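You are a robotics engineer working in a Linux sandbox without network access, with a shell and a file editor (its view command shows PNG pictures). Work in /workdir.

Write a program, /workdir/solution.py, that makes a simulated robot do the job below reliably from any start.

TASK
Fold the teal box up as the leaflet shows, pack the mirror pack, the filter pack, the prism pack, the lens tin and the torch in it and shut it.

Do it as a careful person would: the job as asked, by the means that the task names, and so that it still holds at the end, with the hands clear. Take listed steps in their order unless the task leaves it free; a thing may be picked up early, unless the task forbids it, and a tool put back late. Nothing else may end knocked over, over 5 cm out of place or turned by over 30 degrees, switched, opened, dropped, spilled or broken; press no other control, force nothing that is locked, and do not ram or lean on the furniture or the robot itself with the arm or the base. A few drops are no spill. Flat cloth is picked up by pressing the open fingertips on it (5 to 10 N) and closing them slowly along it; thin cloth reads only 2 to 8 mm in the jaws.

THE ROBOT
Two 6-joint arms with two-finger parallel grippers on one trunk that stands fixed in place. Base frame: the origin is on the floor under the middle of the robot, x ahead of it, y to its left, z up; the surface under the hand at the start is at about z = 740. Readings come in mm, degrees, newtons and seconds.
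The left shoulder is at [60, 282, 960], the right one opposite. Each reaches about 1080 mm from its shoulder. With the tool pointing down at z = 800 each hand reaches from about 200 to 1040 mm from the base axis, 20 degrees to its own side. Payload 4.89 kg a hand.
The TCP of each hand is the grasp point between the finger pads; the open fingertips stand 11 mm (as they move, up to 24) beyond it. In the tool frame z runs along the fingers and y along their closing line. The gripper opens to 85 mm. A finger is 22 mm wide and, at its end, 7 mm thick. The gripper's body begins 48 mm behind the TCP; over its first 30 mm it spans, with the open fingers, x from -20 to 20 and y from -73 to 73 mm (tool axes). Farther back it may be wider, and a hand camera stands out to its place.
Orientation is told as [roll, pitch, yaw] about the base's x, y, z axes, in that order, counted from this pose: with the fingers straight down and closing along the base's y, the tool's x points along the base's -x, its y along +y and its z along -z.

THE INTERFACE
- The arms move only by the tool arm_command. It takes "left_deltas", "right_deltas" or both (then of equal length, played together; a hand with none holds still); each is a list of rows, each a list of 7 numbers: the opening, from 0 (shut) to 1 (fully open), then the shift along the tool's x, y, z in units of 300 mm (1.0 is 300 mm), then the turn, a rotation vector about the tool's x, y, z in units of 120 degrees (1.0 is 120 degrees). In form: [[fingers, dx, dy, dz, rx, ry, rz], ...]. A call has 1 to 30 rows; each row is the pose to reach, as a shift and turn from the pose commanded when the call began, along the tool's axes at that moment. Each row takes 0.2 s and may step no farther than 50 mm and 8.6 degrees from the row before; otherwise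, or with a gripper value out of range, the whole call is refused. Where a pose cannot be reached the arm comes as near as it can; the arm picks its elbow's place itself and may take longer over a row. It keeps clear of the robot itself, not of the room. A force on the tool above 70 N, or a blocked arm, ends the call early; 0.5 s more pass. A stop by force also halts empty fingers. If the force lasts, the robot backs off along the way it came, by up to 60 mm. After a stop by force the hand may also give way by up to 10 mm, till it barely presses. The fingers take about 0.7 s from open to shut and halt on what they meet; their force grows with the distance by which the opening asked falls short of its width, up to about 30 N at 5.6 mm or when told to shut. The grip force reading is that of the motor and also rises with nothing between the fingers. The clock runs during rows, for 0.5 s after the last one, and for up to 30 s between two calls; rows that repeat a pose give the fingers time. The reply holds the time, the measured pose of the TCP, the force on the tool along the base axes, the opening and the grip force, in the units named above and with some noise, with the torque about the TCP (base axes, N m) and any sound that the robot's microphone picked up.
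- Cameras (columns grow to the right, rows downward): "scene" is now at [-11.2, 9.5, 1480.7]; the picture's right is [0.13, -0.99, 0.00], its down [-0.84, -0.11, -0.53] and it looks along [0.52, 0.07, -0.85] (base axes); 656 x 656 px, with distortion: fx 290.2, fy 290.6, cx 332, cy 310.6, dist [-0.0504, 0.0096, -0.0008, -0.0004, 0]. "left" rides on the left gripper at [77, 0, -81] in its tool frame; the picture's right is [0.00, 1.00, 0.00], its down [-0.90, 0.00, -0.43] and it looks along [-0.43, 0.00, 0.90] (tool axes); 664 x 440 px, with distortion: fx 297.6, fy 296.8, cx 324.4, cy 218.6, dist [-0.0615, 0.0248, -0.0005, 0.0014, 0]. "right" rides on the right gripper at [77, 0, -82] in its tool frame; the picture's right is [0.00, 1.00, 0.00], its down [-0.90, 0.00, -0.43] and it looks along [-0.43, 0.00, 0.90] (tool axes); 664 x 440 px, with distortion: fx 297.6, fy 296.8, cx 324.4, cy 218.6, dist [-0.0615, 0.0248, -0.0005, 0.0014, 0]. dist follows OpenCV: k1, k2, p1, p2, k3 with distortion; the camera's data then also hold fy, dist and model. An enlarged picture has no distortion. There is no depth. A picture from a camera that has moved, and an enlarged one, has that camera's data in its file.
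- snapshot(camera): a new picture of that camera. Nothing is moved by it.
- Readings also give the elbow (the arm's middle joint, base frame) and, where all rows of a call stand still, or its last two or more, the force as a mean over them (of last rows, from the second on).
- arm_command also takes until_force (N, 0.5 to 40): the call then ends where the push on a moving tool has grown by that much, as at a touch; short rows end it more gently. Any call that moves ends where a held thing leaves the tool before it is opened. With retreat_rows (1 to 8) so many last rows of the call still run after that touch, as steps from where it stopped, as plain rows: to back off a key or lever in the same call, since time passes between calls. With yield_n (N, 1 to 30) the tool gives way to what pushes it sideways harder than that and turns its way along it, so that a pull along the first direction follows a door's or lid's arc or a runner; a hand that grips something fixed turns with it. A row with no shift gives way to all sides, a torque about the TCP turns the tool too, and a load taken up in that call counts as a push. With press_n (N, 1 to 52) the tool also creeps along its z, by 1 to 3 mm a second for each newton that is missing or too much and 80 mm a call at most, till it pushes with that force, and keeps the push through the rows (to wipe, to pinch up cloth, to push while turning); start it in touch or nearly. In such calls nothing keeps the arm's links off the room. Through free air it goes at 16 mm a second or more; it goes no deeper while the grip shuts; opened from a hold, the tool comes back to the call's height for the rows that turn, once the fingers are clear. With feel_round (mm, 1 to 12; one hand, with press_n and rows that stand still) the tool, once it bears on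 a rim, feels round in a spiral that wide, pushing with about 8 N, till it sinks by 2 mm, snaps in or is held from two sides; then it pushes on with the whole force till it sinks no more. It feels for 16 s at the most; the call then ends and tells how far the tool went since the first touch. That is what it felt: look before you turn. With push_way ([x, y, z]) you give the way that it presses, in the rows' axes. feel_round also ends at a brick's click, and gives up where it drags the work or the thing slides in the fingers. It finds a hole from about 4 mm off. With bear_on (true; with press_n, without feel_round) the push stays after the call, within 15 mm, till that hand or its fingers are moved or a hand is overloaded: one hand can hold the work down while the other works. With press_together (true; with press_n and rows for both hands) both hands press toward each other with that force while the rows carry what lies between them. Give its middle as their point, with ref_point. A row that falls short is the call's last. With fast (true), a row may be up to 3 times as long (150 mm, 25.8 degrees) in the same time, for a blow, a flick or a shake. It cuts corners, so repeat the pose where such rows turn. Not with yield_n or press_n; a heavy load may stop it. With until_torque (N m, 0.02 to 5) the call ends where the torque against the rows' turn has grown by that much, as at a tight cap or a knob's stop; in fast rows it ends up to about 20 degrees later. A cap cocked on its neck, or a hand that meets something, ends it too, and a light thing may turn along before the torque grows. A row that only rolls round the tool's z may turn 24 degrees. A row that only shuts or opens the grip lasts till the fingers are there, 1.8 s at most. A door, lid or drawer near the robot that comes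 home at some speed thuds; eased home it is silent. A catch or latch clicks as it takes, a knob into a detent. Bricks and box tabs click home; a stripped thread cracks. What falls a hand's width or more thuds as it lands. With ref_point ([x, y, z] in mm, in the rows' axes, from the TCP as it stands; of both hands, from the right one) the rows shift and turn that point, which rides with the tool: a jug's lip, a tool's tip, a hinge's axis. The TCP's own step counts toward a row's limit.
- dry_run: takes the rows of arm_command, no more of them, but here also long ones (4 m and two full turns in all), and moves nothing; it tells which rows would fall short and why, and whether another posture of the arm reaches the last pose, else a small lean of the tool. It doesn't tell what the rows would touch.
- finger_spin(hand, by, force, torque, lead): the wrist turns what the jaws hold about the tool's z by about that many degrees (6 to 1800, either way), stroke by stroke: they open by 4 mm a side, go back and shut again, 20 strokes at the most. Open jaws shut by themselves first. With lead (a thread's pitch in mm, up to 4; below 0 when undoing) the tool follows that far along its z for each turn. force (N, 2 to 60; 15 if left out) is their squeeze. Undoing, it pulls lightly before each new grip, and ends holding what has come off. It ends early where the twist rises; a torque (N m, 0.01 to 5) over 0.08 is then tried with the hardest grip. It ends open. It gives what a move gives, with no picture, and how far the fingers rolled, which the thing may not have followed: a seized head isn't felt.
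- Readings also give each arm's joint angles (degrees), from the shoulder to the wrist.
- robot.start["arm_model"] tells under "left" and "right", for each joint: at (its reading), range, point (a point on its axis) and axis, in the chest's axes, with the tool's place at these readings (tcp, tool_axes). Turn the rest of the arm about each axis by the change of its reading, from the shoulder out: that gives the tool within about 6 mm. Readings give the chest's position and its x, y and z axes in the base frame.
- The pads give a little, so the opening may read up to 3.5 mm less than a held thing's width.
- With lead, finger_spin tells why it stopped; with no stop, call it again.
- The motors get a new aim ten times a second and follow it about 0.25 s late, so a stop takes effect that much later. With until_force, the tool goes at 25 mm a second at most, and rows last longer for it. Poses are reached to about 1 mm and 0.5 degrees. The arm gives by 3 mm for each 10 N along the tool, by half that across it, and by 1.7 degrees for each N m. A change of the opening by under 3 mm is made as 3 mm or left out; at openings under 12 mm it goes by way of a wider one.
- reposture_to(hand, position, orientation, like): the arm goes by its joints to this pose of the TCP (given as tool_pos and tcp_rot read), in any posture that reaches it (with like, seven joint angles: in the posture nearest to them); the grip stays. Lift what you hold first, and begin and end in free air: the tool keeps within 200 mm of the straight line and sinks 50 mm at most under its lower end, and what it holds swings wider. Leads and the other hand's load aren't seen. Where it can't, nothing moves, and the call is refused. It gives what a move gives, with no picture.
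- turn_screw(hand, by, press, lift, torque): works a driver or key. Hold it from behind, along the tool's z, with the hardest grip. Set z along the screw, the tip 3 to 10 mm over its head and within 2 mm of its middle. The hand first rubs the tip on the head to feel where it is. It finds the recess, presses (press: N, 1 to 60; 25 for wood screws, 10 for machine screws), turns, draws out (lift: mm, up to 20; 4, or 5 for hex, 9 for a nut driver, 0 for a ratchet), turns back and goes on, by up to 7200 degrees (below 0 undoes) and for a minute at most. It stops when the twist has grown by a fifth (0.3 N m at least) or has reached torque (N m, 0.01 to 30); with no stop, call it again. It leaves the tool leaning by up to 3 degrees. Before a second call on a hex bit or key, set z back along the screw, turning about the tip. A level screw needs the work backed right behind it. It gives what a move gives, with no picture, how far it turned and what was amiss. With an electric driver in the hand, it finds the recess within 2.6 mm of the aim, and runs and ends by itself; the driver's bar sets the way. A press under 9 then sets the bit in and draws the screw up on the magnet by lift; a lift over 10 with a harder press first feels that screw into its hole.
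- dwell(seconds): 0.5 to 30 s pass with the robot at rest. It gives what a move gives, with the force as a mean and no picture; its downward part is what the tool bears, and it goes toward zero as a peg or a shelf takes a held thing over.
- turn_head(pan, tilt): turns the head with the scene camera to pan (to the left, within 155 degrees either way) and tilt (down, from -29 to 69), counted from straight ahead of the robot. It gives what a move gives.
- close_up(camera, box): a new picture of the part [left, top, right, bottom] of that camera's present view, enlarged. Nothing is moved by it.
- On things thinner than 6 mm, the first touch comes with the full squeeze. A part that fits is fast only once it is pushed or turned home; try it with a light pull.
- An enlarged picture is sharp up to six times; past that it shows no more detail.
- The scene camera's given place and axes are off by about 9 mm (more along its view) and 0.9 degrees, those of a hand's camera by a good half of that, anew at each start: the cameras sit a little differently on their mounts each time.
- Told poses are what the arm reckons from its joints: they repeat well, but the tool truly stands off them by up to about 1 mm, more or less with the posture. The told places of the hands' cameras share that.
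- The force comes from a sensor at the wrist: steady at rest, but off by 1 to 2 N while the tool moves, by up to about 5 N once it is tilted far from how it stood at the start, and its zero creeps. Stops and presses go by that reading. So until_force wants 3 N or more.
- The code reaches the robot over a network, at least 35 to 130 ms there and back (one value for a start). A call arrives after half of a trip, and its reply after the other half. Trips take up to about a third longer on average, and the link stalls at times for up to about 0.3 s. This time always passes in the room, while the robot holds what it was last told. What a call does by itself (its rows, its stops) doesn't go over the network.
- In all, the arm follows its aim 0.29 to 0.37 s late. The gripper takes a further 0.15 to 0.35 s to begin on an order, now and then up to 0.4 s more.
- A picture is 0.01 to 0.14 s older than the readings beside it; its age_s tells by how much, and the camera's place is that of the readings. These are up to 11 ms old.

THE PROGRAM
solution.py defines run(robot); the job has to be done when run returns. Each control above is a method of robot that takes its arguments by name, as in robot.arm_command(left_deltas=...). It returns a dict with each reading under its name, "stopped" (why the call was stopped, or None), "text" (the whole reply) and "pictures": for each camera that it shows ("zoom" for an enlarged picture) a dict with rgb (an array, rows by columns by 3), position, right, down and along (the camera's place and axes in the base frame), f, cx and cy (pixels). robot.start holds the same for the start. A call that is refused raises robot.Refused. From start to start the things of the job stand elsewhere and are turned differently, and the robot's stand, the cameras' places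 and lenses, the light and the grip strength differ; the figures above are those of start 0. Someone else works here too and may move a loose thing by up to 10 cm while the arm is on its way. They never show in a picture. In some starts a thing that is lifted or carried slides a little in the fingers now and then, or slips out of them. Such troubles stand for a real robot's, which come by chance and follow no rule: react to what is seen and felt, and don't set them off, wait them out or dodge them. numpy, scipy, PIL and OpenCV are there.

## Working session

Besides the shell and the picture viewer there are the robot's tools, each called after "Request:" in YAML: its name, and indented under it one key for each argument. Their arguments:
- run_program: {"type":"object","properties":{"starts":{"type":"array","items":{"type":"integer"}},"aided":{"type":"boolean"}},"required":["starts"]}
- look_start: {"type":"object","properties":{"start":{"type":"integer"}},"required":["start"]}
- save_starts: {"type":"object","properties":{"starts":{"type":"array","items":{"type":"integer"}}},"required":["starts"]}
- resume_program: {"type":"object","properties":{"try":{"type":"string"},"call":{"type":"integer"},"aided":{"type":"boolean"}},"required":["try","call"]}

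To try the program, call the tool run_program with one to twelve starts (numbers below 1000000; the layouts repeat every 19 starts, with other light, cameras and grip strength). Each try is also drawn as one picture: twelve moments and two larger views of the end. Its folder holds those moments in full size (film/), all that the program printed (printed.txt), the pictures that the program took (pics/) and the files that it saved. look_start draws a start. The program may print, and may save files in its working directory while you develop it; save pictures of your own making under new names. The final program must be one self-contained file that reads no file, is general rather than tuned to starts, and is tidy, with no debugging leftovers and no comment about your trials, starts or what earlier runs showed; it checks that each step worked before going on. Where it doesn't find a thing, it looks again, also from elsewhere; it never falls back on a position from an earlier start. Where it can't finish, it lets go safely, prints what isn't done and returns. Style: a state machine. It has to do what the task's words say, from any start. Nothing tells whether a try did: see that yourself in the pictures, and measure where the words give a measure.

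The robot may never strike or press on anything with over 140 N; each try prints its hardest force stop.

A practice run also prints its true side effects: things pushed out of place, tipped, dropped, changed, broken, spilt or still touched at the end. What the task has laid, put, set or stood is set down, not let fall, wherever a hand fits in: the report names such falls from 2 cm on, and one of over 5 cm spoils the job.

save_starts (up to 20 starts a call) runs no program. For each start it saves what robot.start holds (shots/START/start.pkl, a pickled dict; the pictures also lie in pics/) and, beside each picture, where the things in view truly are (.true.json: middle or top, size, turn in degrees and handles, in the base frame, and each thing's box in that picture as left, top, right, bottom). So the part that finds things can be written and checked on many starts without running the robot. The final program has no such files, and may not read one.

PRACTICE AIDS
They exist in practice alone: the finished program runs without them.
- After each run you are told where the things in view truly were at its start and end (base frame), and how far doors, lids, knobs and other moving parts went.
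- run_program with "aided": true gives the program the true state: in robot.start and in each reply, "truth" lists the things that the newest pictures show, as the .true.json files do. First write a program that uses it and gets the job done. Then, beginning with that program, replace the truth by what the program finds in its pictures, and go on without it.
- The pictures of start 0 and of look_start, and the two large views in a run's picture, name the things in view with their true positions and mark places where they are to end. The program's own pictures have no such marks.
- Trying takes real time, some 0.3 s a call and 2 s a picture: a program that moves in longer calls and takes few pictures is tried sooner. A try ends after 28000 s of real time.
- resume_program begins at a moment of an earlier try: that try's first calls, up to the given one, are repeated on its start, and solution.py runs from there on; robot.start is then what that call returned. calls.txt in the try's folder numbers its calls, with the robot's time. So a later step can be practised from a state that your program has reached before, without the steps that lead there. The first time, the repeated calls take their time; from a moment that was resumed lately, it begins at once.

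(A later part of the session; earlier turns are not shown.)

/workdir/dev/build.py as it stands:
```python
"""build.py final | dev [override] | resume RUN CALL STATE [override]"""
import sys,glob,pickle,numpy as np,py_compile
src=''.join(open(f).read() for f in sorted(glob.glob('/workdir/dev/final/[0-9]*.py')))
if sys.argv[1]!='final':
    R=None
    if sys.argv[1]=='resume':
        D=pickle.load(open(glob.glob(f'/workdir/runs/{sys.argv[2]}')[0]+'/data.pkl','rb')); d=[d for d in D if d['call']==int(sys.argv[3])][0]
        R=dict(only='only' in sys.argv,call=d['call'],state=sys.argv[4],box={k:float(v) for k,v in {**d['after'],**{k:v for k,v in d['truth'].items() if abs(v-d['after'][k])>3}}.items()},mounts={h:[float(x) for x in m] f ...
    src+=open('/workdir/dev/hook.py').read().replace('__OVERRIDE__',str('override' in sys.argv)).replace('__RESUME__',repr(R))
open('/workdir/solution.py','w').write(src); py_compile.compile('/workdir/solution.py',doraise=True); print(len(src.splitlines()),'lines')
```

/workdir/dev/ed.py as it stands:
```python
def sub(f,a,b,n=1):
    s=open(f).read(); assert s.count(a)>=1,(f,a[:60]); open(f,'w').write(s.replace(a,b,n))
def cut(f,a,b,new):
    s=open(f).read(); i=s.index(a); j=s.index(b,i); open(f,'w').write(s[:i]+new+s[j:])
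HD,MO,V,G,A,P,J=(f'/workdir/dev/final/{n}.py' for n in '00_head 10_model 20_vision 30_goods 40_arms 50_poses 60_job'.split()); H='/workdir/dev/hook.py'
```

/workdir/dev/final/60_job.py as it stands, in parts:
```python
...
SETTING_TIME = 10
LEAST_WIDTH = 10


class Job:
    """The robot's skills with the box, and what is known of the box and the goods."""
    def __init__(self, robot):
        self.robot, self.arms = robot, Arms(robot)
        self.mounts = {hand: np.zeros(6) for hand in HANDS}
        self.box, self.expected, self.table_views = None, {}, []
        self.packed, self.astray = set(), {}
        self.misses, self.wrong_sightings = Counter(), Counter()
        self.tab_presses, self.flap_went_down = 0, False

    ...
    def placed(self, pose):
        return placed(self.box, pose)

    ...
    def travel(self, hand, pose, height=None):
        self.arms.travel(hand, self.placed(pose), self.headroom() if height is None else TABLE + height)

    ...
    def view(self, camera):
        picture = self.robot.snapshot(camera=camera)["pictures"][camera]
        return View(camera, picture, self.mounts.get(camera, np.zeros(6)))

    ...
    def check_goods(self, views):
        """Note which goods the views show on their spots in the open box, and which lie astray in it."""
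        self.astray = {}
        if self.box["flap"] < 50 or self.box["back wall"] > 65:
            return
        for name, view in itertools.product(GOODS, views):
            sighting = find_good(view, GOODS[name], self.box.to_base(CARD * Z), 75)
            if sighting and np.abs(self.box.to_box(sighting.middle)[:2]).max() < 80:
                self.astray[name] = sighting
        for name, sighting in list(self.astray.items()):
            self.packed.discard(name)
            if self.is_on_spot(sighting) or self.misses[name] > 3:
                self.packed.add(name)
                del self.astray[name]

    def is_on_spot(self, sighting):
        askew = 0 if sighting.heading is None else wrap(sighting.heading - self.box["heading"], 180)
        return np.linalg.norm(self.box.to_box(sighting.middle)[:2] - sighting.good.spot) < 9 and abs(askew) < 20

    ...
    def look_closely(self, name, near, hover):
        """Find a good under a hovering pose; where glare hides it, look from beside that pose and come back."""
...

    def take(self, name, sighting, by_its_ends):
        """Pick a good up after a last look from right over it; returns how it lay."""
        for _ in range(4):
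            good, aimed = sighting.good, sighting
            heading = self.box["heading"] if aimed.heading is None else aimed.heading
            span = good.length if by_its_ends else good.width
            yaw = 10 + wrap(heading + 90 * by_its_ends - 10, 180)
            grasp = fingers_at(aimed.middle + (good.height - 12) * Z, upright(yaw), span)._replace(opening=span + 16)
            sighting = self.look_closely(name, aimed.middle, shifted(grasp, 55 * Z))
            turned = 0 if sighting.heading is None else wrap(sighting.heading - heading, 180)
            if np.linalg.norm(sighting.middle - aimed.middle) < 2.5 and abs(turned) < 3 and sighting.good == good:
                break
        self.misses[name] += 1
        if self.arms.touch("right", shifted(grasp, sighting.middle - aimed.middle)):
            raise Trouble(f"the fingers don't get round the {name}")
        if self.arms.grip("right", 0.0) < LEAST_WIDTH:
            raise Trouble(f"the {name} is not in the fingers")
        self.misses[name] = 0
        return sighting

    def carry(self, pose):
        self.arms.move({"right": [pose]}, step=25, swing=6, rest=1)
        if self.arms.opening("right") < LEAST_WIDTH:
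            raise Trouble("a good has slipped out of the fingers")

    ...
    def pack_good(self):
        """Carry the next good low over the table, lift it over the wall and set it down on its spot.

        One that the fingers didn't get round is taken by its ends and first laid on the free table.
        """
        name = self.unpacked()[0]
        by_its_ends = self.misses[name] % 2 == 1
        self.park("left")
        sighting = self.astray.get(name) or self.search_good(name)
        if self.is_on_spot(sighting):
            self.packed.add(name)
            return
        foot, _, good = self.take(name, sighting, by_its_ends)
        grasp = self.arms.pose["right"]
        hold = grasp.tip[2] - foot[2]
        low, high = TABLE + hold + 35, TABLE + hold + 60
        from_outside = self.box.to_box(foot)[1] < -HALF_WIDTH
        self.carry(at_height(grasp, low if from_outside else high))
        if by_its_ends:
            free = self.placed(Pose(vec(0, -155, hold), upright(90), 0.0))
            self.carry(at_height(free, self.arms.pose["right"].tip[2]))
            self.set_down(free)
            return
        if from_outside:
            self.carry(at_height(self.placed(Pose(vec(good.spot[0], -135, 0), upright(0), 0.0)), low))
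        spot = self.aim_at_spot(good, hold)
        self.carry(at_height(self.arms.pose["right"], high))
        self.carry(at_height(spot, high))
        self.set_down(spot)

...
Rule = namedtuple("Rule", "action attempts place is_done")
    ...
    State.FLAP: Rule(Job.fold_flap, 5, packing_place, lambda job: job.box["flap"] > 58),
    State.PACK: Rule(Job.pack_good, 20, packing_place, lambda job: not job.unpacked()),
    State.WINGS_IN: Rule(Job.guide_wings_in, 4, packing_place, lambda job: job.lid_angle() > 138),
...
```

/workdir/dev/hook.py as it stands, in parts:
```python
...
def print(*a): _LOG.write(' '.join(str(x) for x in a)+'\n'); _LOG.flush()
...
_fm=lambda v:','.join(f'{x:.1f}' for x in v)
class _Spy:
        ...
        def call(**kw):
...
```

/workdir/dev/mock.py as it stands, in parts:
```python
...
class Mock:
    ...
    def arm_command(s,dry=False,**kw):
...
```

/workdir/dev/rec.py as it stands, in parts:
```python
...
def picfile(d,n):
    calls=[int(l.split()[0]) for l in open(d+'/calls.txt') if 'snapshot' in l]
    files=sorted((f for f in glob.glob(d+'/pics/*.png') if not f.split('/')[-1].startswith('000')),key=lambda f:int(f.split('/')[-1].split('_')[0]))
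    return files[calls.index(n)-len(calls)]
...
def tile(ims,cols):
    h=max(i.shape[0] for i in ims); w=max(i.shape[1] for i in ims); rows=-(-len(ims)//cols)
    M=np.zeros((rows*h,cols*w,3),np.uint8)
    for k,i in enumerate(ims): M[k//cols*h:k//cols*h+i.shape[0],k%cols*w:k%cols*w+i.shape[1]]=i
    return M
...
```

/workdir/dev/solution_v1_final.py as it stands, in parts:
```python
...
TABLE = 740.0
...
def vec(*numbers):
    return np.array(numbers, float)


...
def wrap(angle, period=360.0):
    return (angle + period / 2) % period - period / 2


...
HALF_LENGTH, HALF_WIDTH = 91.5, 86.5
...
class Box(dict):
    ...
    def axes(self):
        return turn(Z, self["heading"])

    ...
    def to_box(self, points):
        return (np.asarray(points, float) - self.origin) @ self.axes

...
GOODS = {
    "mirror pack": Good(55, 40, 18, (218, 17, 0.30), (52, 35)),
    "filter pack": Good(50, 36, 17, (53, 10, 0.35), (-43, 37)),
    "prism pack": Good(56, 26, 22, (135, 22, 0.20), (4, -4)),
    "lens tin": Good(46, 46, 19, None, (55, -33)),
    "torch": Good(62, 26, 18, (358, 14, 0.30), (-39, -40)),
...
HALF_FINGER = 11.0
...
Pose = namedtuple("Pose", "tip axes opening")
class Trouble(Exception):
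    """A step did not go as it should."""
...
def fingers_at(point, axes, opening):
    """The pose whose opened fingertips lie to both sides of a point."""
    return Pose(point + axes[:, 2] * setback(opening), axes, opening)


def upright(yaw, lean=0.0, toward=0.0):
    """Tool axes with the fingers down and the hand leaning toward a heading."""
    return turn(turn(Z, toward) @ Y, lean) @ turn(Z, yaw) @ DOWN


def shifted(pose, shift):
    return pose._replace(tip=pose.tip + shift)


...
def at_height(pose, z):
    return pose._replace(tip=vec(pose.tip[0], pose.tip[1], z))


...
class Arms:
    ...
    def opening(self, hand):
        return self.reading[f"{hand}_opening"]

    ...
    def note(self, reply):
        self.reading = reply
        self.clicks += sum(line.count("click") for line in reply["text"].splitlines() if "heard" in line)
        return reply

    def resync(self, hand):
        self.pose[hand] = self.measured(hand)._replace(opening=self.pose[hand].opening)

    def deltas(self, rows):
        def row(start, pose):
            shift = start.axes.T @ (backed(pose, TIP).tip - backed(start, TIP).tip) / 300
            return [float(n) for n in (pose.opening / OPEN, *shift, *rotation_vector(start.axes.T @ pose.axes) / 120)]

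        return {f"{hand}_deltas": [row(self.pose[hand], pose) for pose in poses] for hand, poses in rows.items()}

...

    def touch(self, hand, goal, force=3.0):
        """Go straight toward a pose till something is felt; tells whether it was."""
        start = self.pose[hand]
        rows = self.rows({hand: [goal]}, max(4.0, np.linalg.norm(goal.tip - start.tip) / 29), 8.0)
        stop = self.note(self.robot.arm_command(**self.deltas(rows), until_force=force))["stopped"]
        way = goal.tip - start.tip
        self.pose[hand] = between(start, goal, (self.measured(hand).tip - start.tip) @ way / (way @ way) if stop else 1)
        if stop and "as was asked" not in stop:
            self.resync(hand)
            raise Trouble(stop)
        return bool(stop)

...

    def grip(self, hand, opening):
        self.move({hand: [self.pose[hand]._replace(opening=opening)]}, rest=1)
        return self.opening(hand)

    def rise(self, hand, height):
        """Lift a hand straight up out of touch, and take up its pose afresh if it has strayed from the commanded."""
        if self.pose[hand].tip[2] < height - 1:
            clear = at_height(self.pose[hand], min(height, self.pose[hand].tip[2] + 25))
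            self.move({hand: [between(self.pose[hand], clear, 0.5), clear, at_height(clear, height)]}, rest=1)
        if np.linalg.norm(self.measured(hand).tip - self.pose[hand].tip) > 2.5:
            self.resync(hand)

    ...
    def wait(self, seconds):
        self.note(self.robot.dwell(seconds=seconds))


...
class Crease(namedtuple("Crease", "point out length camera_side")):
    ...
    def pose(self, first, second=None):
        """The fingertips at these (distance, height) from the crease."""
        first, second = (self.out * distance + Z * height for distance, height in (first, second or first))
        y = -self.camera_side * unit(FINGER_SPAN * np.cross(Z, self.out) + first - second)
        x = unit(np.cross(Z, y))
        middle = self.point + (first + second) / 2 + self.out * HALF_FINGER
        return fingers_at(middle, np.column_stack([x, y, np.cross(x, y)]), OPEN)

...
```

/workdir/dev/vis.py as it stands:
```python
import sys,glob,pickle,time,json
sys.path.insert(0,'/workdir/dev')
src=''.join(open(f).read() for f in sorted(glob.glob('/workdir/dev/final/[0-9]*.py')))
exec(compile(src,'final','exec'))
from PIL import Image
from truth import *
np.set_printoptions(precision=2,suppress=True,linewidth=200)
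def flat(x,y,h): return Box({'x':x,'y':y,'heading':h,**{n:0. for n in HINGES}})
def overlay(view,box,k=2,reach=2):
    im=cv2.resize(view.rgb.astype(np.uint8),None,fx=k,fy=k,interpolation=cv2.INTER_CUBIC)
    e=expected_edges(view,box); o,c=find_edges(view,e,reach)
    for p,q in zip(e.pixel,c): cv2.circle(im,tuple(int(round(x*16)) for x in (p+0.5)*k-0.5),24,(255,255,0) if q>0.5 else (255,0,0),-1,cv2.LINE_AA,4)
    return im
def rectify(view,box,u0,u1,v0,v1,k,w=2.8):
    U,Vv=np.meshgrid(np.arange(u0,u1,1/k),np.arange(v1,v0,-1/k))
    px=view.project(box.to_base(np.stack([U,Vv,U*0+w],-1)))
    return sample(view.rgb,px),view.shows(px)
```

```bash
cd /workdir && cp -r dev/final dev/final_v1 && python3 - <<'E'
exec(open('dev/ed.py').read())
sub(A,'''    def grip(self, hand, opening):''','''    def wipe(self, hand, goal, force):
        """Go to a pose while pressing with a force on what the fingertips touch."""
        self.note(self.robot.arm_command(**self.deltas(self.slow_rows(hand, goal)), press_n=force))
        self.resync(hand)

    def grip(self, hand, opening):''')
sub(A,'''    def touch(self, hand, goal, force=3.0):
        """Go straight toward a pose till something is felt; tells whether it was."""
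        start = self.pose[hand]
        rows = self.rows({hand: [goal]}, max(4.0, np.linalg.norm(goal.tip - start.tip) / 29), 8.0)
''','''    def slow_rows(self, hand, goal):
        """The straight way to a pose, in short rows that fit in one call."""
        return self.rows({hand: [goal]}, max(4.0, np.linalg.norm(goal.tip - self.pose[hand].tip) / 29), 8.0)

    def touch(self, hand, goal, force=3.0):
        """Go straight toward a pose till something is felt; tells whether it was."""
        start, rows = self.pose[hand], self.slow_rows(hand, goal)
''')
sub(J,'''        self.misses, self.wrong_sightings = Counter(), Counter()
''','''        self.efforts, self.misses, self.wrong_sightings = Counter(), Counter(), Counter()
''')
sub(J,'self.is_on_spot(sighting) or self.misses[name] > 3','self.is_on_spot(sighting) or self.efforts[name] > 6')
sub(J,'''LEAST_WIDTH = 10
''','''LEAST_WIDTH = 10
BESIDE_BOX = -155.0
''')
cut(J,'    def take(self, name, sighting, by_its_ends):','    def carry(self, pose):','''    def line_up(self, name, sighting, by_its_ends):
        """Bring the open fingers right over a good; returns how it lies and the pose that grasps it."""
        for _ in range(4):
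            good, aimed = sighting.good, sighting
            heading = self.box["heading"] if aimed.heading is None else aimed.heading
            span = good.length if by_its_ends else good.width
            yaw = 10 + wrap(heading + 90 * by_its_ends - 10, 180)
            grasp = fingers_at(aimed.middle + (good.height - 12) * Z, upright(yaw), span)._replace(opening=span + 16)
            sighting = self.look_closely(name, aimed.middle, shifted(grasp, 55 * Z))
            turned = 0 if sighting.heading is None else wrap(sighting.heading - heading, 180)
            if np.linalg.norm(sighting.middle - aimed.middle) < 2.5 and abs(turned) < 3 and sighting.good == good:
                break
        return sighting, shifted(grasp, sighting.middle - aimed.middle)

    def beyond_walls(self, points):
        """How far points lie outside the box's walls; below zero inside them."""
        return np.abs(self.box.to_box(points)[..., :2]).max(-1) - HALF_WIDTH

    def is_cramped(self, grasp):
        """Whether a finger would come down on a wall, or the two to either side of one."""
        corners = np.array(list(itertools.product((-1, 1), (-1, 1), [0]))) * (HALF_FINGER, grasp.opening / 2 + 9, 0)
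        distances = self.beyond_walls(grasp.tip + corners @ grasp.axes.T)
        return distances.min() < 5 and distances.max() > -5

    def draw_clear(self, sighting):
        """Set the shut fingertips on a good that lies at a wall and slide it to where there is room."""
        place, distance = self.box.to_box(sighting.middle)[:2], self.beyond_walls(sighting.middle)
        start = place * (HALF_WIDTH + np.copysign(max(abs(distance), 17), distance)) / (HALF_WIDTH + distance)
        way = (sighting.good.spot if distance < 0 else (place[0], BESIDE_BOX)) - place
        above = Pose(vec(*start, 70), upright(90), 0.0)
        self.travel("right", above, 80)
        if not self.arms.touch("right", self.placed(at_height(above, 10))):
            raise Trouble("the good is not felt")
        self.arms.wipe("right", shifted(self.arms.pose["right"], self.box.axes @ vec(*way, 0)), 4.0)

    def take(self, name, grasp):
        self.misses[name] += 1
        if self.arms.touch("right", grasp):
            raise Trouble(f"the fingers don't get round the {name}")
        if self.arms.grip("right", 0.0) < LEAST_WIDTH:
            raise Trouble(f"the {name} is not in the fingers")
        self.misses[name] = 0

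''')
sub(J,'''        foot, _, good = self.take(name, sighting, by_its_ends)
        grasp = self.arms.pose["right"]
''','''        self.efforts[name] += 1
        sighting, grasp = self.line_up(name, sighting, by_its_ends)
        if self.is_cramped(grasp):
            self.draw_clear(sighting)
            return
        self.take(name, grasp)
        (foot, _, good), grasp = sighting, self.arms.pose["right"]
''')
sub(J,'vec(0, -155, hold)','vec(0, BESIDE_BOX, hold)')
sub(J,'Rule(Job.pack_good, 20,','Rule(Job.pack_good, 30,')
# scenario hook
s=open(H).read()
if 'SCEN' not in s:
    s+='''
SCEN=__SCEN__
_aim=Job.aim_at_spot
def aim_at_spot(job,good,hold):
    spot=_aim(job,good,hold); n=[k for k in GOODS if GOODS[k].spot==good.spot][0]
    if not SCEN.get(n): return spot
    v,w,*rest=SCEN[n].pop(0); u=rest[1] if len(rest)>1 else good.spot[0]
    job.carry(at_height(job.arms.pose['right'],TABLE+hold+60))
    p=job.placed(Pose(vec(u,v,hold+60),upright(rest[0] if rest else 0),0.0)); job.carry(p)
    if w<60: job.carry(at_height(p,TABLE+hold+w))
    job.arms.grip('right',job.arms.opening('right')+12); job.arms.rise('right',TABLE+130); job.arms.wait(1); job.view('right')
    t=job.robot.things[n]; print('DROPPED:',n,v,w,'->',_fm(job.box.to_box(t['centre'])),{k:x for k,x in t.items() if k not in('name','centre','box')},'pic',job.robot.n)
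    raise Trouble('released')
Job.aim_at_spot=aim_at_spot
_find_good2=find_good
def find_good(view,good,near,reach):
    r=_find_good2(view,good,near,reach); n=[k for k in GOODS if GOODS[k].spot==good.spot][0]
    if _JOB and SCEN:
        _GD.append(dict(n=view.picture.get('n'),camera=view.camera,pic={k:x for k,x in view.picture.items() if k!='rgb'},mounts=dict(_JOB[0].mounts),name=n,near=near,reach=reach,truth=_JOB[0].robot.things.get(n),box=dict(_JOB[0].box)))
        pickle.dump(_GD,open('goods.pkl','wb'))
    return r
_GD=[]
'''
    open(H,'w').write(s)
b=open('dev/build.py').read()
if '__SCEN__' not in b:
    b=b.replace(".replace('__RESUME__',repr(R))",".replace('__RESUME__',repr(R)).replace('__SCEN__',__import__('os').environ.get('SCEN','{}'))")
    open('dev/build.py','w').write(b)
E
grep -nE "^== pack_good|INSPECT" runs/063_start148/log.txt | sed -n 11,20p | cut -c1-140
grep -n "def let_go" -A 12 dev/final/60_job.py | head -5
```

```text
293:  INSPECT #297 708s cpu0.3 x=442.9(+0.9) y=293.4(+0.4) heading=0.2(-0.8) bw=40.5(-0.3) lid=26.2(+0.1) lw=69.6(-0.8) agree 87.8,83.9   
317:  INSPECT #321 764s cpu0.3 x=444.2(+0.2) y=293.5(+0.5) heading=-0.2(-0.2) bw=39.0(+0.1) lid=26.8(-0.4) rw=69.0(-0.9) agree 89.2,83.0   
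340:  INSPECT #344 824s cpu0.6 x=445.4(+0.4) y=294.5(+0.5) heading=-0.3(-0.3) bw=34.4(-0.6) lid=23.1(+0.4) flap=72.8(-0.9) agree 85.7,83.1  
341:== pack_good  #344 824s
366:  INSPECT #369 871s cpu0.6 x=445.6(+0.6) y=294.5(+0.5) heading=-0.3(-0.3) agree 85.1,84.1  ['mirr'] 
367:== pack_good  #369 871s
394:  INSPECT #394 919s cpu0.6 x=445.7(+0.7) y=294.4(+0.4) heading=-0.3(-0.3) agree 87.7,84.8  ['filt', 'mirr'] 
395:== pack_good  #394 919s
424:  INSPECT #419 966s cpu0.6 x=445.5(+0.5) y=294.4(+0.4) heading=-0.3(-0.3) agree 87.5,81.6  ['filt', 'mirr', 'pris'] 
425:== pack_good  #419 966s
52:    def let_go(self):
53-        """Free both hands of whatever they pinch or press; a good is set down first."""
54-        for hand in HANDS:
55-            pose, width = self.arms.pose[hand], self.arms.opening(hand)
56-            if pose.opening == 0 and width > LEAST_WIDTH:
```

```bash
cd /workdir && SCEN='{"mirror pack": [(-104,60), (-72,60)], "filter pack": [(-94,60),(-80,60)], "prism pack":[(-97,60),(-82,60)], "lens tin":[(-108,60),(-66,60)], "torch":[(-92,60),(-78,60)]}' python3 dev/build.py resume 063_start148 344 PACK && cat > dev/scen.sh <<'E'
#!/bin/bash
cd /workdir; f=$(ls -d runs/* | tail -1)/log.txt
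grep -E "^[a-zA-Z_]+: |^DROPPED|^== |GOOD.*reach (280|25)|INSPECT|Trace|Error|Not done|packed and" $f | grep -v "^    #" | sed -e 's/cpu[0-9.]* //' -e 's/agree [0-9.,]*//' | cut -c1-${1:-170}
E
chmod +x dev/scen.sh
```

```text
1659 lines
```

Request:
resume_program:
  try: "runs/063_start148"
  call: 344
  aided: true

```text
start 148: the program ran to its end; ended at 1984 s after 676 calls; force stops 0; side effects: filter pack was let fall 4 cm into its place; lens tin was let fall 4 cm into its place; picture: runs/066_start148/film.png
truly, at the start (base frame, mm): teal box middle [436.0, 217.0, 741.0], turned -85.0 degrees; mirror pack middle [479.0, -84.0, 753.0], turned -94.0 degrees; teal box inside top [438.0, 217.0, 743.0], turned -85.0 degrees; filter pack middle [473.0, -174.0, 752.0], turned -94.0 degrees; prism pack middle [394.0, -79.0, 755.0], turned -94.0 degrees; lens tin middle [388.0, -168.0, 753.0], turned -94.0 degrees; torch middle [306.0, -118.0, 753.0], turned -94.0 degrees; teal box left lid wing middle [657.0, 336.0, 741.0], turned to 0.0 degrees (shut 90.0, open 0.0); teal box left back ear middle [542.0, 336.0, 741.0], turned to 0.0 degrees (shut 90.0, open 0.0); teal box lid middle [662.0, 235.0, 741.0], turned to 0.0 degrees (shut 90.0, open 0.0); teal box back wall middle [552.0, 226.0, 741.0], turned to -0.0 degrees (shut 90.0, open 0.0); blue cloth middle [611.0, -359.0, 766.0], its own corners [[733.0, -355.0, 745.0], [625.0, -395.0, 745.0], [490.0, -385.0, 764.0], [623.0, -365.0, 792.0]], 20% lying open; kit box leaflet middle [889.0, -174.0, 873.0], turned -90.0 degrees; teal box lid flap middle [768.0, 244.0, 741.0], turned to 0.0 degrees (shut 90.0, open 0.0); teal box left side middle [428.0, 327.0, 741.0], turned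 to 0.0 degrees (shut 90.0, open 0.0); grey tray middle [635.0, -385.0, 752.0], turned 180.0 degrees
truly, at the end (base frame, mm): teal box middle [440.0, 293.0, 741.0], turned -90.0 degrees; mirror pack middle [489.0, 328.0, 752.0], turned 177.0 degrees; teal box inside top [442.0, 293.0, 743.0], turned -90.0 degrees; filter pack middle [390.0, 280.0, 751.0], turned -157.0 degrees; prism pack middle [446.0, 288.0, 762.0], turned 0.0 degrees; lens tin middle [492.0, 130.0, 749.0], turned 93.0 degrees; torch middle [306.0, -118.0, 753.0], turned -94.0 degrees; cream goods tray middle [391.0, -123.0, 746.0], turned -94.0 degrees; teal box left lid wing middle [605.0, 381.0, 854.0], turned to 70.3 degrees (shut 90.0, open 0.0); teal box left side middle [440.0, 380.0, 766.0], turned to 89.7 degrees (shut 90.0, open 0.0); teal box left back ear middle [530.0, 352.0, 766.0], turned to 85.7 degrees (shut 90.0, open 0.0); orange t-shirt middle [645.0, 705.0, 746.0], its own corners (two of the hem, then the upper outer ends) [[811.0, 829.0, 742.0], [479.0, 829.0, 742.0], [576.0, 726.0, 745.0], [714.0, 721.0, 745.0]], the middle of its top edge [645.0, 805.0, 746.0], 49% lying open; teal box right side middle [440.0, 206.0, 766.0], turned to 89.4 degrees (shut 90.0, open 0.0); teal box right lid wing middle [605.0, 204.0, 854.0], turned to 69.9 degrees (shut 90.0, open 0.0); teal box wall top middle [351.0, 293.0, 789.0], turned to 91.8 degrees (shut 90.0, open 0.0); teal box lid middle [618.0, 293.0, 842.0], turned to 21.7 degrees (shut 90.0, open 0.0)
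truly, parts that move: teal box left lid wing turns from 90 (shut) to 0 (open) degrees: 0 at the start, 0 to 128.2 on the way, 70.3 at the end; teal box left back ear turns from 90 (shut) to 0 (open) degrees: 0 at the start, -27.9 to 144.5 on the way, 85.7 at the end; teal box lid turns from 90 (shut) to 0 (open) degrees: 0 at the start, -0.2 to 53.6 on the way, 21.7 at the end; teal box back wall turns from 90 (shut) to 0 (open) degrees: -0 at the start, -0.1 to 41.2 on the way, 35.3 at the end; teal box lid flap turns from 90 (shut) to 0 (open) degrees: 0 at the start, 0 to 124.2 on the way, 73.6 at the end; teal box left side turns from 90 (shut) to 0 (open) degrees: 0 at the start, 0 to 146.5 on the way, 89.7 at the end; teal box right lid wing turns from 90 (shut) to 0 (open) degrees: 0 at the start, 0 to 126.5 on the way, 69.9 at the end; teal box right back ear turns from 90 (shut) to 0 (open) degrees: 0 at the start, -27.9 to 147 on the way, 87.4 at the end
 Not done: packing the goods; guiding the wings into the box; tucking the flap in; pressing the lid shut.
```

```bash
cd /workdir && dev/scen.sh 150 | grep -v "^== pack" | head -90
```

```text
  GOOD mirror pack pic349 reach 280: ('480.3,-85.0,744.0', 85.6, '') truth ([479.0, -84.0, 753.0], -94.0)
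  GOOD mirror pack pic351 reach 25: ('479.1,-84.7,744.0', 86.2, '') truth ([479.0, -84.0, 753.0], -94.0)
DROPPED: mirror pack -104 60 -> 48.3,-145.3,9.0 {'size': [55.0, 40.0, 18.0], 'yaw': -180.0, 'tilt': 180, 'foot_top_z': [740.0, 758.0]} pic 363
pack_good: released
  INSPECT #371 867s x=445.5(+0.5) y=294.5(+0.5) heading=-0.3(-0.3)    
  GOOD mirror pack pic375 reach 280: ('494.5,147.4,744.0', 0.1, '') truth ([493.0, 149.0, 749.0], -180.0)
  GOOD mirror pack pic377 reach 25: ('494.9,148.5,740.0', 0.8, '') truth ([493.0, 149.0, 749.0], -180.0)
DROPPED: mirror pack -72 60 -> 45.7,-30.2,12.0 {'size': [55.0, 40.0, 18.0], 'yaw': -178.0, 'tilt': 0, 'foot_top_z': [743.0, 761.0]} pic 389
pack_good: released
  INSPECT #397 907s x=445.5(+0.5) y=294.3(+0.3) heading=-0.3(-0.3)    ['mirror pack']
  GOOD mirror pack pic400 reach 25: ('492.2,263.8,742.8', 1.8, '') truth ([491.0, 264.0, 752.0], -178.0)
  INSPECT #418 944s x=445.7(+0.7) y=294.3(+0.3) heading=-0.2(-0.2)   ['mirr'] 
  GOOD filter pack pic422 reach 280: ('473.7,-175.2,744.0', 86.0, '') truth ([473.0, -174.0, 752.0], -94.0)
  GOOD filter pack pic424 reach 25: ('472.8,-174.8,744.0', 86.0, '') truth ([473.0, -174.0, 752.0], -94.0)
DROPPED: filter pack -94 60 -> -42.2,-125.5,8.0 {'size': [50.0, 36.0, 17.0], 'yaw': -180.0, 'tilt': 180, 'foot_top_z': [740.0, 757.0]} pic 436
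pack_good: released
  INSPECT #444 988s x=445.6(+0.6) y=294.3(+0.3) heading=-0.2(-0.2)   ['mirr'] 
  GOOD filter pack pic448 reach 280: ('402.5,162.5,744.0', 176.0, 'SIDE') truth ([403.0, 169.0, 748.0], -180.0)
  GOOD filter pack pic450 reach 25: ('404.8,168.6,740.0', 0.5, '') truth ([403.0, 169.0, 748.0], -180.0)
  GOOD filter pack pic452 reach 25: ('404.7,169.1,740.0', 0.9, '') truth ([403.0, 169.0, 748.0], -180.0)
  INSPECT #465 1027s x=445.7(+0.7) y=294.6(+0.6) heading=-0.2(-0.2)   ['mirr'] 
  GOOD filter pack pic469 reach 280: ('404.8,147.4,744.0', 1.1, '') truth ([403.0, 147.0, 748.0], 180.0)
  GOOD filter pack pic471 reach 25: ('404.7,146.5,740.0', 0.5, '') truth ([403.0, 147.0, 748.0], 180.0)
DROPPED: filter pack -80 60 -> -46.5,-45.7,11.0 {'size': [50.0, 36.0, 17.0], 'yaw': -179.0, 'tilt': 0, 'foot_top_z': [743.0, 760.0]} pic 483
pack_good: released
  INSPECT #491 1066s x=445.7(+0.7) y=294.5(+0.5) heading=-0.3(-0.3)   ['mirr'] ['filter pack']
  GOOD filter pack pic494 reach 25: ('402.1,249.0,742.8', 1.3, '') truth ([399.0, 249.0, 751.0], -179.0)
  GOOD filter pack pic496 reach 25: ('401.9,249.0,742.8', 1.3, '') truth ([399.0, 249.0, 751.0], -179.0)
pack_good: the fingers don't get round the filter pack
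  INSPECT #508 1096s x=445.7(+0.7) y=293.9(-0.1) heading=-0.1(-0.1)   ['mirr'] ['filter pack']
  GOOD filter pack pic511 reach 25: ('398.7,249.6,742.8', 1.1, '') truth ([399.0, 248.0, 751.0], -179.0)
  GOOD filter pack pic513 reach 25: ('398.9,249.4,742.8', 0.7, '') truth ([399.0, 248.0, 751.0], -179.0)
  INSPECT #526 1132s x=447.4(+0.4) y=299.9(-0.1) heading=-1.0(+0.0)   ['mirr'] ['filter pack']
== slide_box ((440.0, 290.0),) #526 1132s
  INSPECT #539 1156s x=438.9(-0.1) y=290.1(+0.1) heading=-0.5(-0.5)   ['mirr'] ['filter pack']
  GOOD filter pack pic542 reach 25: ('392.3,246.5,742.8', 0.6, '') truth ([392.0, 245.0, 751.0], -179.0)
  GOOD filter pack pic544 reach 25: ('391.8,246.7,742.8', 0.2, '') truth ([392.0, 245.0, 751.0], -179.0)
  INSPECT #557 1192s x=440.1(+0.1) y=294.7(-0.3) heading=-1.1(-0.1)   ['mirr'] ['filter pack']
  GOOD filter pack pic560 reach 25: ('393.7,262.6,742.8', 0.4, '') truth ([394.0, 261.0, 751.0], -179.0)
  GOOD filter pack pic562 reach 25: ('393.8,262.6,742.8', 0.5, '') truth ([394.0, 261.0, 751.0], -179.0)
  INSPECT #575 1228s x=442.0(+1.0) y=300.8(-0.2) heading=-1.7(-0.7)   ['filt', 'mirr'] 
== slide_box ((440.0, 290.0),) #575 1228s
  INSPECT #588 1252s x=440.0(+1.0) y=290.2(+0.2) heading=-0.3(-0.3)   ['filt', 'mirr'] 
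  GOOD prism pack pic592 reach 280: ('395.6,-79.0,744.0', 86.4, '') truth ([394.0, -79.0, 755.0], -94.0)
  GOOD prism pack pic594 reach 25: ('394.7,-78.8,744.0', 86.3, '') truth ([394.0, -79.0, 755.0], -94.0)
pack_good: the prism pack is not in the fingers
  INSPECT #607 1287s x=439.9(+0.9) y=290.2(+0.2) heading=-0.3(-0.3)   ['filt', 'mirr'] 
  GOOD prism pack pic611 reach 280: ('446.3,-97.8,744.0', 88.0, '') truth ([445.0, -97.0, 755.0], -92.0)
  GOOD prism pack pic613 reach 25: ('446.6,-97.5,744.0', 88.0, '') truth ([445.0, -97.0, 755.0], -92.0)
  INSPECT #628 1328s x=439.9(+0.9) y=289.9(-0.1) heading=-0.3(-0.3)   ['filt', 'mirr'] 
  GOOD prism pack pic632 reach 280: None truth ([439.0, 134.0, 751.0], 0.0)
  GOOD prism pack pic634 reach 280: None truth ([439.0, 134.0, 751.0], 0.0)
  GOOD prism pack pic636 reach 280: ('440.0,133.3,744.0', -1.7, '') truth ([439.0, 134.0, 751.0], 0.0)
  GOOD prism pack pic638 reach 25: ('442.3,133.6,740.0', 179.3, '') truth ([439.0, 134.0, 751.0], 0.0)
DROPPED: prism pack -97 60 -> 1.7,-112.9,13.0 {'size': [56.0, 26.0, 22.0], 'yaw': 2.0, 'tilt': 90, 'foot_top_z': [740.0, 766.0]} pic 650
pack_good: released
  INSPECT #658 1371s x=440.0(+1.0) y=290.0(+0.0) heading=-0.3(-0.3)   ['filt', 'mirr'] 
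  GOOD prism pack pic662 reach 280: None truth ([441.0, 177.0, 753.0], 2.0)
  GOOD prism pack pic664 reach 280: None truth ([441.0, 177.0, 753.0], 2.0)
  GOOD prism pack pic666 reach 280: ('443.0,177.6,744.0', -1.9, 'SIDE') truth ([441.0, 177.0, 753.0], 2.0)
  GOOD prism pack pic668 reach 25: ('446.8,177.0,740.0', 182.1, '') truth ([441.0, 177.0, 753.0], 2.0)
  GOOD prism pack pic670 reach 25: ('446.7,177.4,740.0', 0.7, '') truth ([441.0, 177.0, 753.0], 2.0)
  INSPECT #683 1414s x=440.1(+1.1) y=290.2(+0.2) heading=-0.3(-0.3)   ['filt', 'mirr'] 
  GOOD prism pack pic687 reach 280: None truth ([442.0, 136.0, 753.0], 2.0)
  GOOD prism pack pic689 reach 280: None truth ([442.0, 136.0, 753.0], 2.0)
  GOOD prism pack pic691 reach 280: ('444.2,136.0,744.0', 179.2, '') truth ([442.0, 136.0, 753.0], 2.0)
  GOOD prism pack pic693 reach 25: ('446.8,135.8,740.0', 181.1, '') truth ([442.0, 136.0, 753.0], 2.0)
  GOOD prism pack pic695 reach 25: ('446.5,135.9,740.0', 0.7, '') truth ([442.0, 136.0, 753.0], 2.0)
DROPPED: prism pack -82 60 -> 0.3,-65.2,14.0 {'size': [56.0, 26.0, 22.0], 'yaw': -4.0, 'tilt': 0, 'foot_top_z': [743.0, 765.0]} pic 707
pack_good: released
  INSPECT #715 1459s x=439.8(+0.8) y=289.9(-0.1) heading=-0.2(-0.2)   ['filt', 'mirr'] ['prism pack']
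  GOOD prism pack pic718 reach 25: ('441.4,225.3,742.8', -5.6, '') truth ([440.0, 225.0, 754.0], -4.0)
  INSPECT #731 1494s x=440.7(+0.7) y=293.0(+0.0) heading=-0.4(-0.4)   ['filt', 'mirr'] ['prism pack']
  GOOD prism pack pic734 reach 25: ('442.3,244.4,742.8', -4.2, '') truth ([440.0, 245.0, 754.0], -4.0)
  INSPECT #752 1530s x=440.4(+0.4) y=293.1(+0.1) heading=-0.4(-0.4)   ['filt', 'mirr', 'pris'] 
  GOOD lens tin pic756 reach 280: ('388.0,-167.0,744.0', None, '') truth ([388.0, -168.0, 753.0], -94.0)
  GOOD lens tin pic758 reach 25: ('389.0,-168.0,744.0', None, '') truth ([388.0, -168.0, 753.0], -94.0)
DROPPED: lens tin -108 60 -> 52.8,-162.8,9.0 {'size': [46.0, 46.0, 19.0], 'yaw': 93.0, 'tilt': 180, 'foot_top_z': [740.0, 759.0]} pic 770
pack_good: released
  INSPECT #778 1573s x=440.4(+0.4) y=293.0(-0.0) heading=-0.4(-0.4)   ['filt', 'mirr', 'pris'] 
  GOOD lens tin pic782 reach 280: None truth ([492.0, 130.0, 749.0], 93.0)
  GOOD lens tin pic784 reach 280: None truth ([492.0, 130.0, 749.0], 93.0)
  GOOD lens tin pic786 reach 280: None truth ([492.0, 130.0, 749.0], 93.0)
  GOOD lens tin pic788 reach 280: None truth ([492.0, 130.0, 749.0], 93.0)
  GOOD lens tin pic790 reach 280: None truth ([492.0, 130.0, 749.0], 93.0)
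  GOOD lens tin pic792 reach 280: None truth ([492.0, 130.0, 749.0], 93.0)
  GOOD lens tin pic794 reach 280: None truth ([492.0, 130.0, 749.0], 93.0)
pack_good: the lens tin is not in sight
  INSPECT #802 1614s x=440.5(+0.5) y=293.2(+0.2) heading=-0.4(-0.4)   ['filt', 'mirr', 'pris'] 
  GOOD lens tin pic806 reach 280: None truth ([492.0, 130.0, 749.0], 93.0)
```

```bash
cd /workdir && f=runs/066_start148/log.txt; grep -E "^    #(45[3-7]|49[7-9]|51[4-8]|54[5-9]|56[3-7]|67[1-5]|719|72[0-3]) " $f | cut -c1-200; python3 - <<'E'
exec(open('/workdir/dev/rec.py').read().split("if __name__")[0])
d='/workdir/runs/066_start148'
ims=[np.array(Image.open(picfile(d,n)).convert('RGB'))[:, :] for n in (770,782,786,687)]
Image.fromarray(tile(ims,2)).save('/tmp/m.png')
E
```

```text
    #453 1001s R -40.4,-125.6,80.1 F -2.3,-0.7,-0.4 g52/0 |  @445,294
    #454 1005s R -40.7,-125.6,70.4 F -2.0,-1.0,-0.2 g0/30 |  @445,294
    #455 1008s R -40.4,-125.4,17.2 F -1.9,-0.3,0.1 g0/27 |  @445,294 !! stopped in row 15 (right hand): the force on the tool changed by as much as was asked; the commanded pose now lies on the row's 
    #456 1011s R -40.3,-154.7,17.1 F -1.9,0.4,3.5 g0/27 |  @445,294
    #457 1012s L 3.0,275.8,256.3 F 0.4,0.8,0.5 g85/0 | r -40.3,-154.7,17.1 F -2.6,-0.1,3.4 g0/27 |  @445,294
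    #497 1077s R -42.7,-46.1,7.7 F -2.2,-0.7,0.4 g52/0 |  @445,294 !! stopped in row 14 (right hand): the force on the tool changed by as much as was asked; the commanded pose now lies on the row's li
    #498 1079s L 3.7,275.8,234.4 F 0.9,0.8,0.8 g85/0 |  @445,294
    #499 1080s R -42.9,-46.2,52.4 F -2.4,-0.6,-0.5 g52/0 |  @445,294
    #514 1106s R -47.2,-44.4,80.5 F -2.1,-0.6,-0.2 g66/0 |  @445,294
    #515 1107s R -47.0,-44.5,70.4 F -2.2,-0.5,0.1 g0/30 |  @445,294
    #516 1110s R -47.1,-44.3,20.3 F -2.1,-0.7,0.9 g0/30 |  @445,294 !! stopped in row 15 (right hand): the force on the tool changed by as much as was asked; the commanded pose now lies on the row's l
    #517 1115s R -43.3,37.5,6.2 F -2.3,-1.0,0.1 g0/30 |  @447,300
    #518 1117s L 3.9,276.0,255.8 F 1.2,1.1,0.0 g85/0 |  @447,300
    #545 1165s R -46.3,-43.8,79.4 F -2.6,-0.8,-0.9 g66/0 |  @439,290
    #546 1167s R -47.0,-44.1,70.2 F -2.2,-0.8,-0.1 g0/29 |  @439,290
    #547 1171s R -46.6,-43.9,20.1 F -2.5,-1.2,0.7 g0/30 |  @439,290 !! stopped in row 15 (right hand): the force on the tool changed by as much as was asked; the commanded pose now lies on the row's l
    #548 1176s R -42.7,36.6,4.7 F -2.4,-1.2,-0.4 g0/30 |  @440,295
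    #549 1177s L 8.1,279.7,256.1 F 0.4,0.5,0.5 g85/0 |  @440,295
    #563 1202s R -46.4,-32.6,80.7 F -2.3,-0.9,-0.9 g66/0 |  @440,295
    #564 1203s R -46.1,-32.6,70.1 F -2.5,-1.0,-0.1 g0/30 |  @440,295
    #565 1207s R -46.1,-32.3,20.1 F -2.6,-0.7,0.4 g0/27 |  @440,295 !! stopped in row 15 (right hand): the force on the tool changed by as much as was asked; the commanded pose now lies on the row's l
    #566 1211s R -43.5,37.2,11.1 F -2.5,-1.2,-0.4 g0/30 |  @441,301
    #567 1213s L 4.2,274.9,256.2 F 0.7,0.7,0.3 g85/0 |  @441,301
    #671 1389s R 7.8,-113.2,79.9 F -1.9,-0.8,-1.1 g42/0 |  @439,290
    #672 1392s R 7.7,-112.4,70.3 F -1.9,-0.6,-0.8 g0/29 |  @439,290
    #673 1396s R 7.0,-112.2,26.2 F -1.5,-0.4,-0.1 g0/27 |  @439,290 !! stopped in row 13 (right hand): the force on the tool changed by as much as was asked; the commanded pose now lies on the row's l
    #674 1398s R 7.2,-153.4,26.3 F -2.3,1.6,3.9 g0/27 |  @439,290
    #675 1400s L 8.1,280.1,255.7 F 0.8,0.1,0.4 g85/0 | r 7.2,-153.6,26.3 F -1.9,1.3,3.8 g0/27 |  @439,290
    #719 1467s R 1.0,-67.0,79.9 F -1.5,-0.5,-1.3 g42/0 |  @439,290
    #720 1470s R 1.3,-65.1,70.3 F -2.0,-0.4,-0.6 g0/30 |  @439,290
    #721 1473s R 1.3,-65.0,25.1 F -1.7,-0.2,0.1 g0/27 |  @439,290 !! stopped in row 13 (right hand): the force on the tool changed by as much as was asked; the commanded pose now lies on the row's li
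    #722 1477s R 3.2,-4.6,22.2 F -1.9,-0.8,-0.6 g0/30 |  @440,293
    #723 1479s L 8.7,279.6,255.9 F 1.3,0.1,1.0 g85/0 |  @440,293
```

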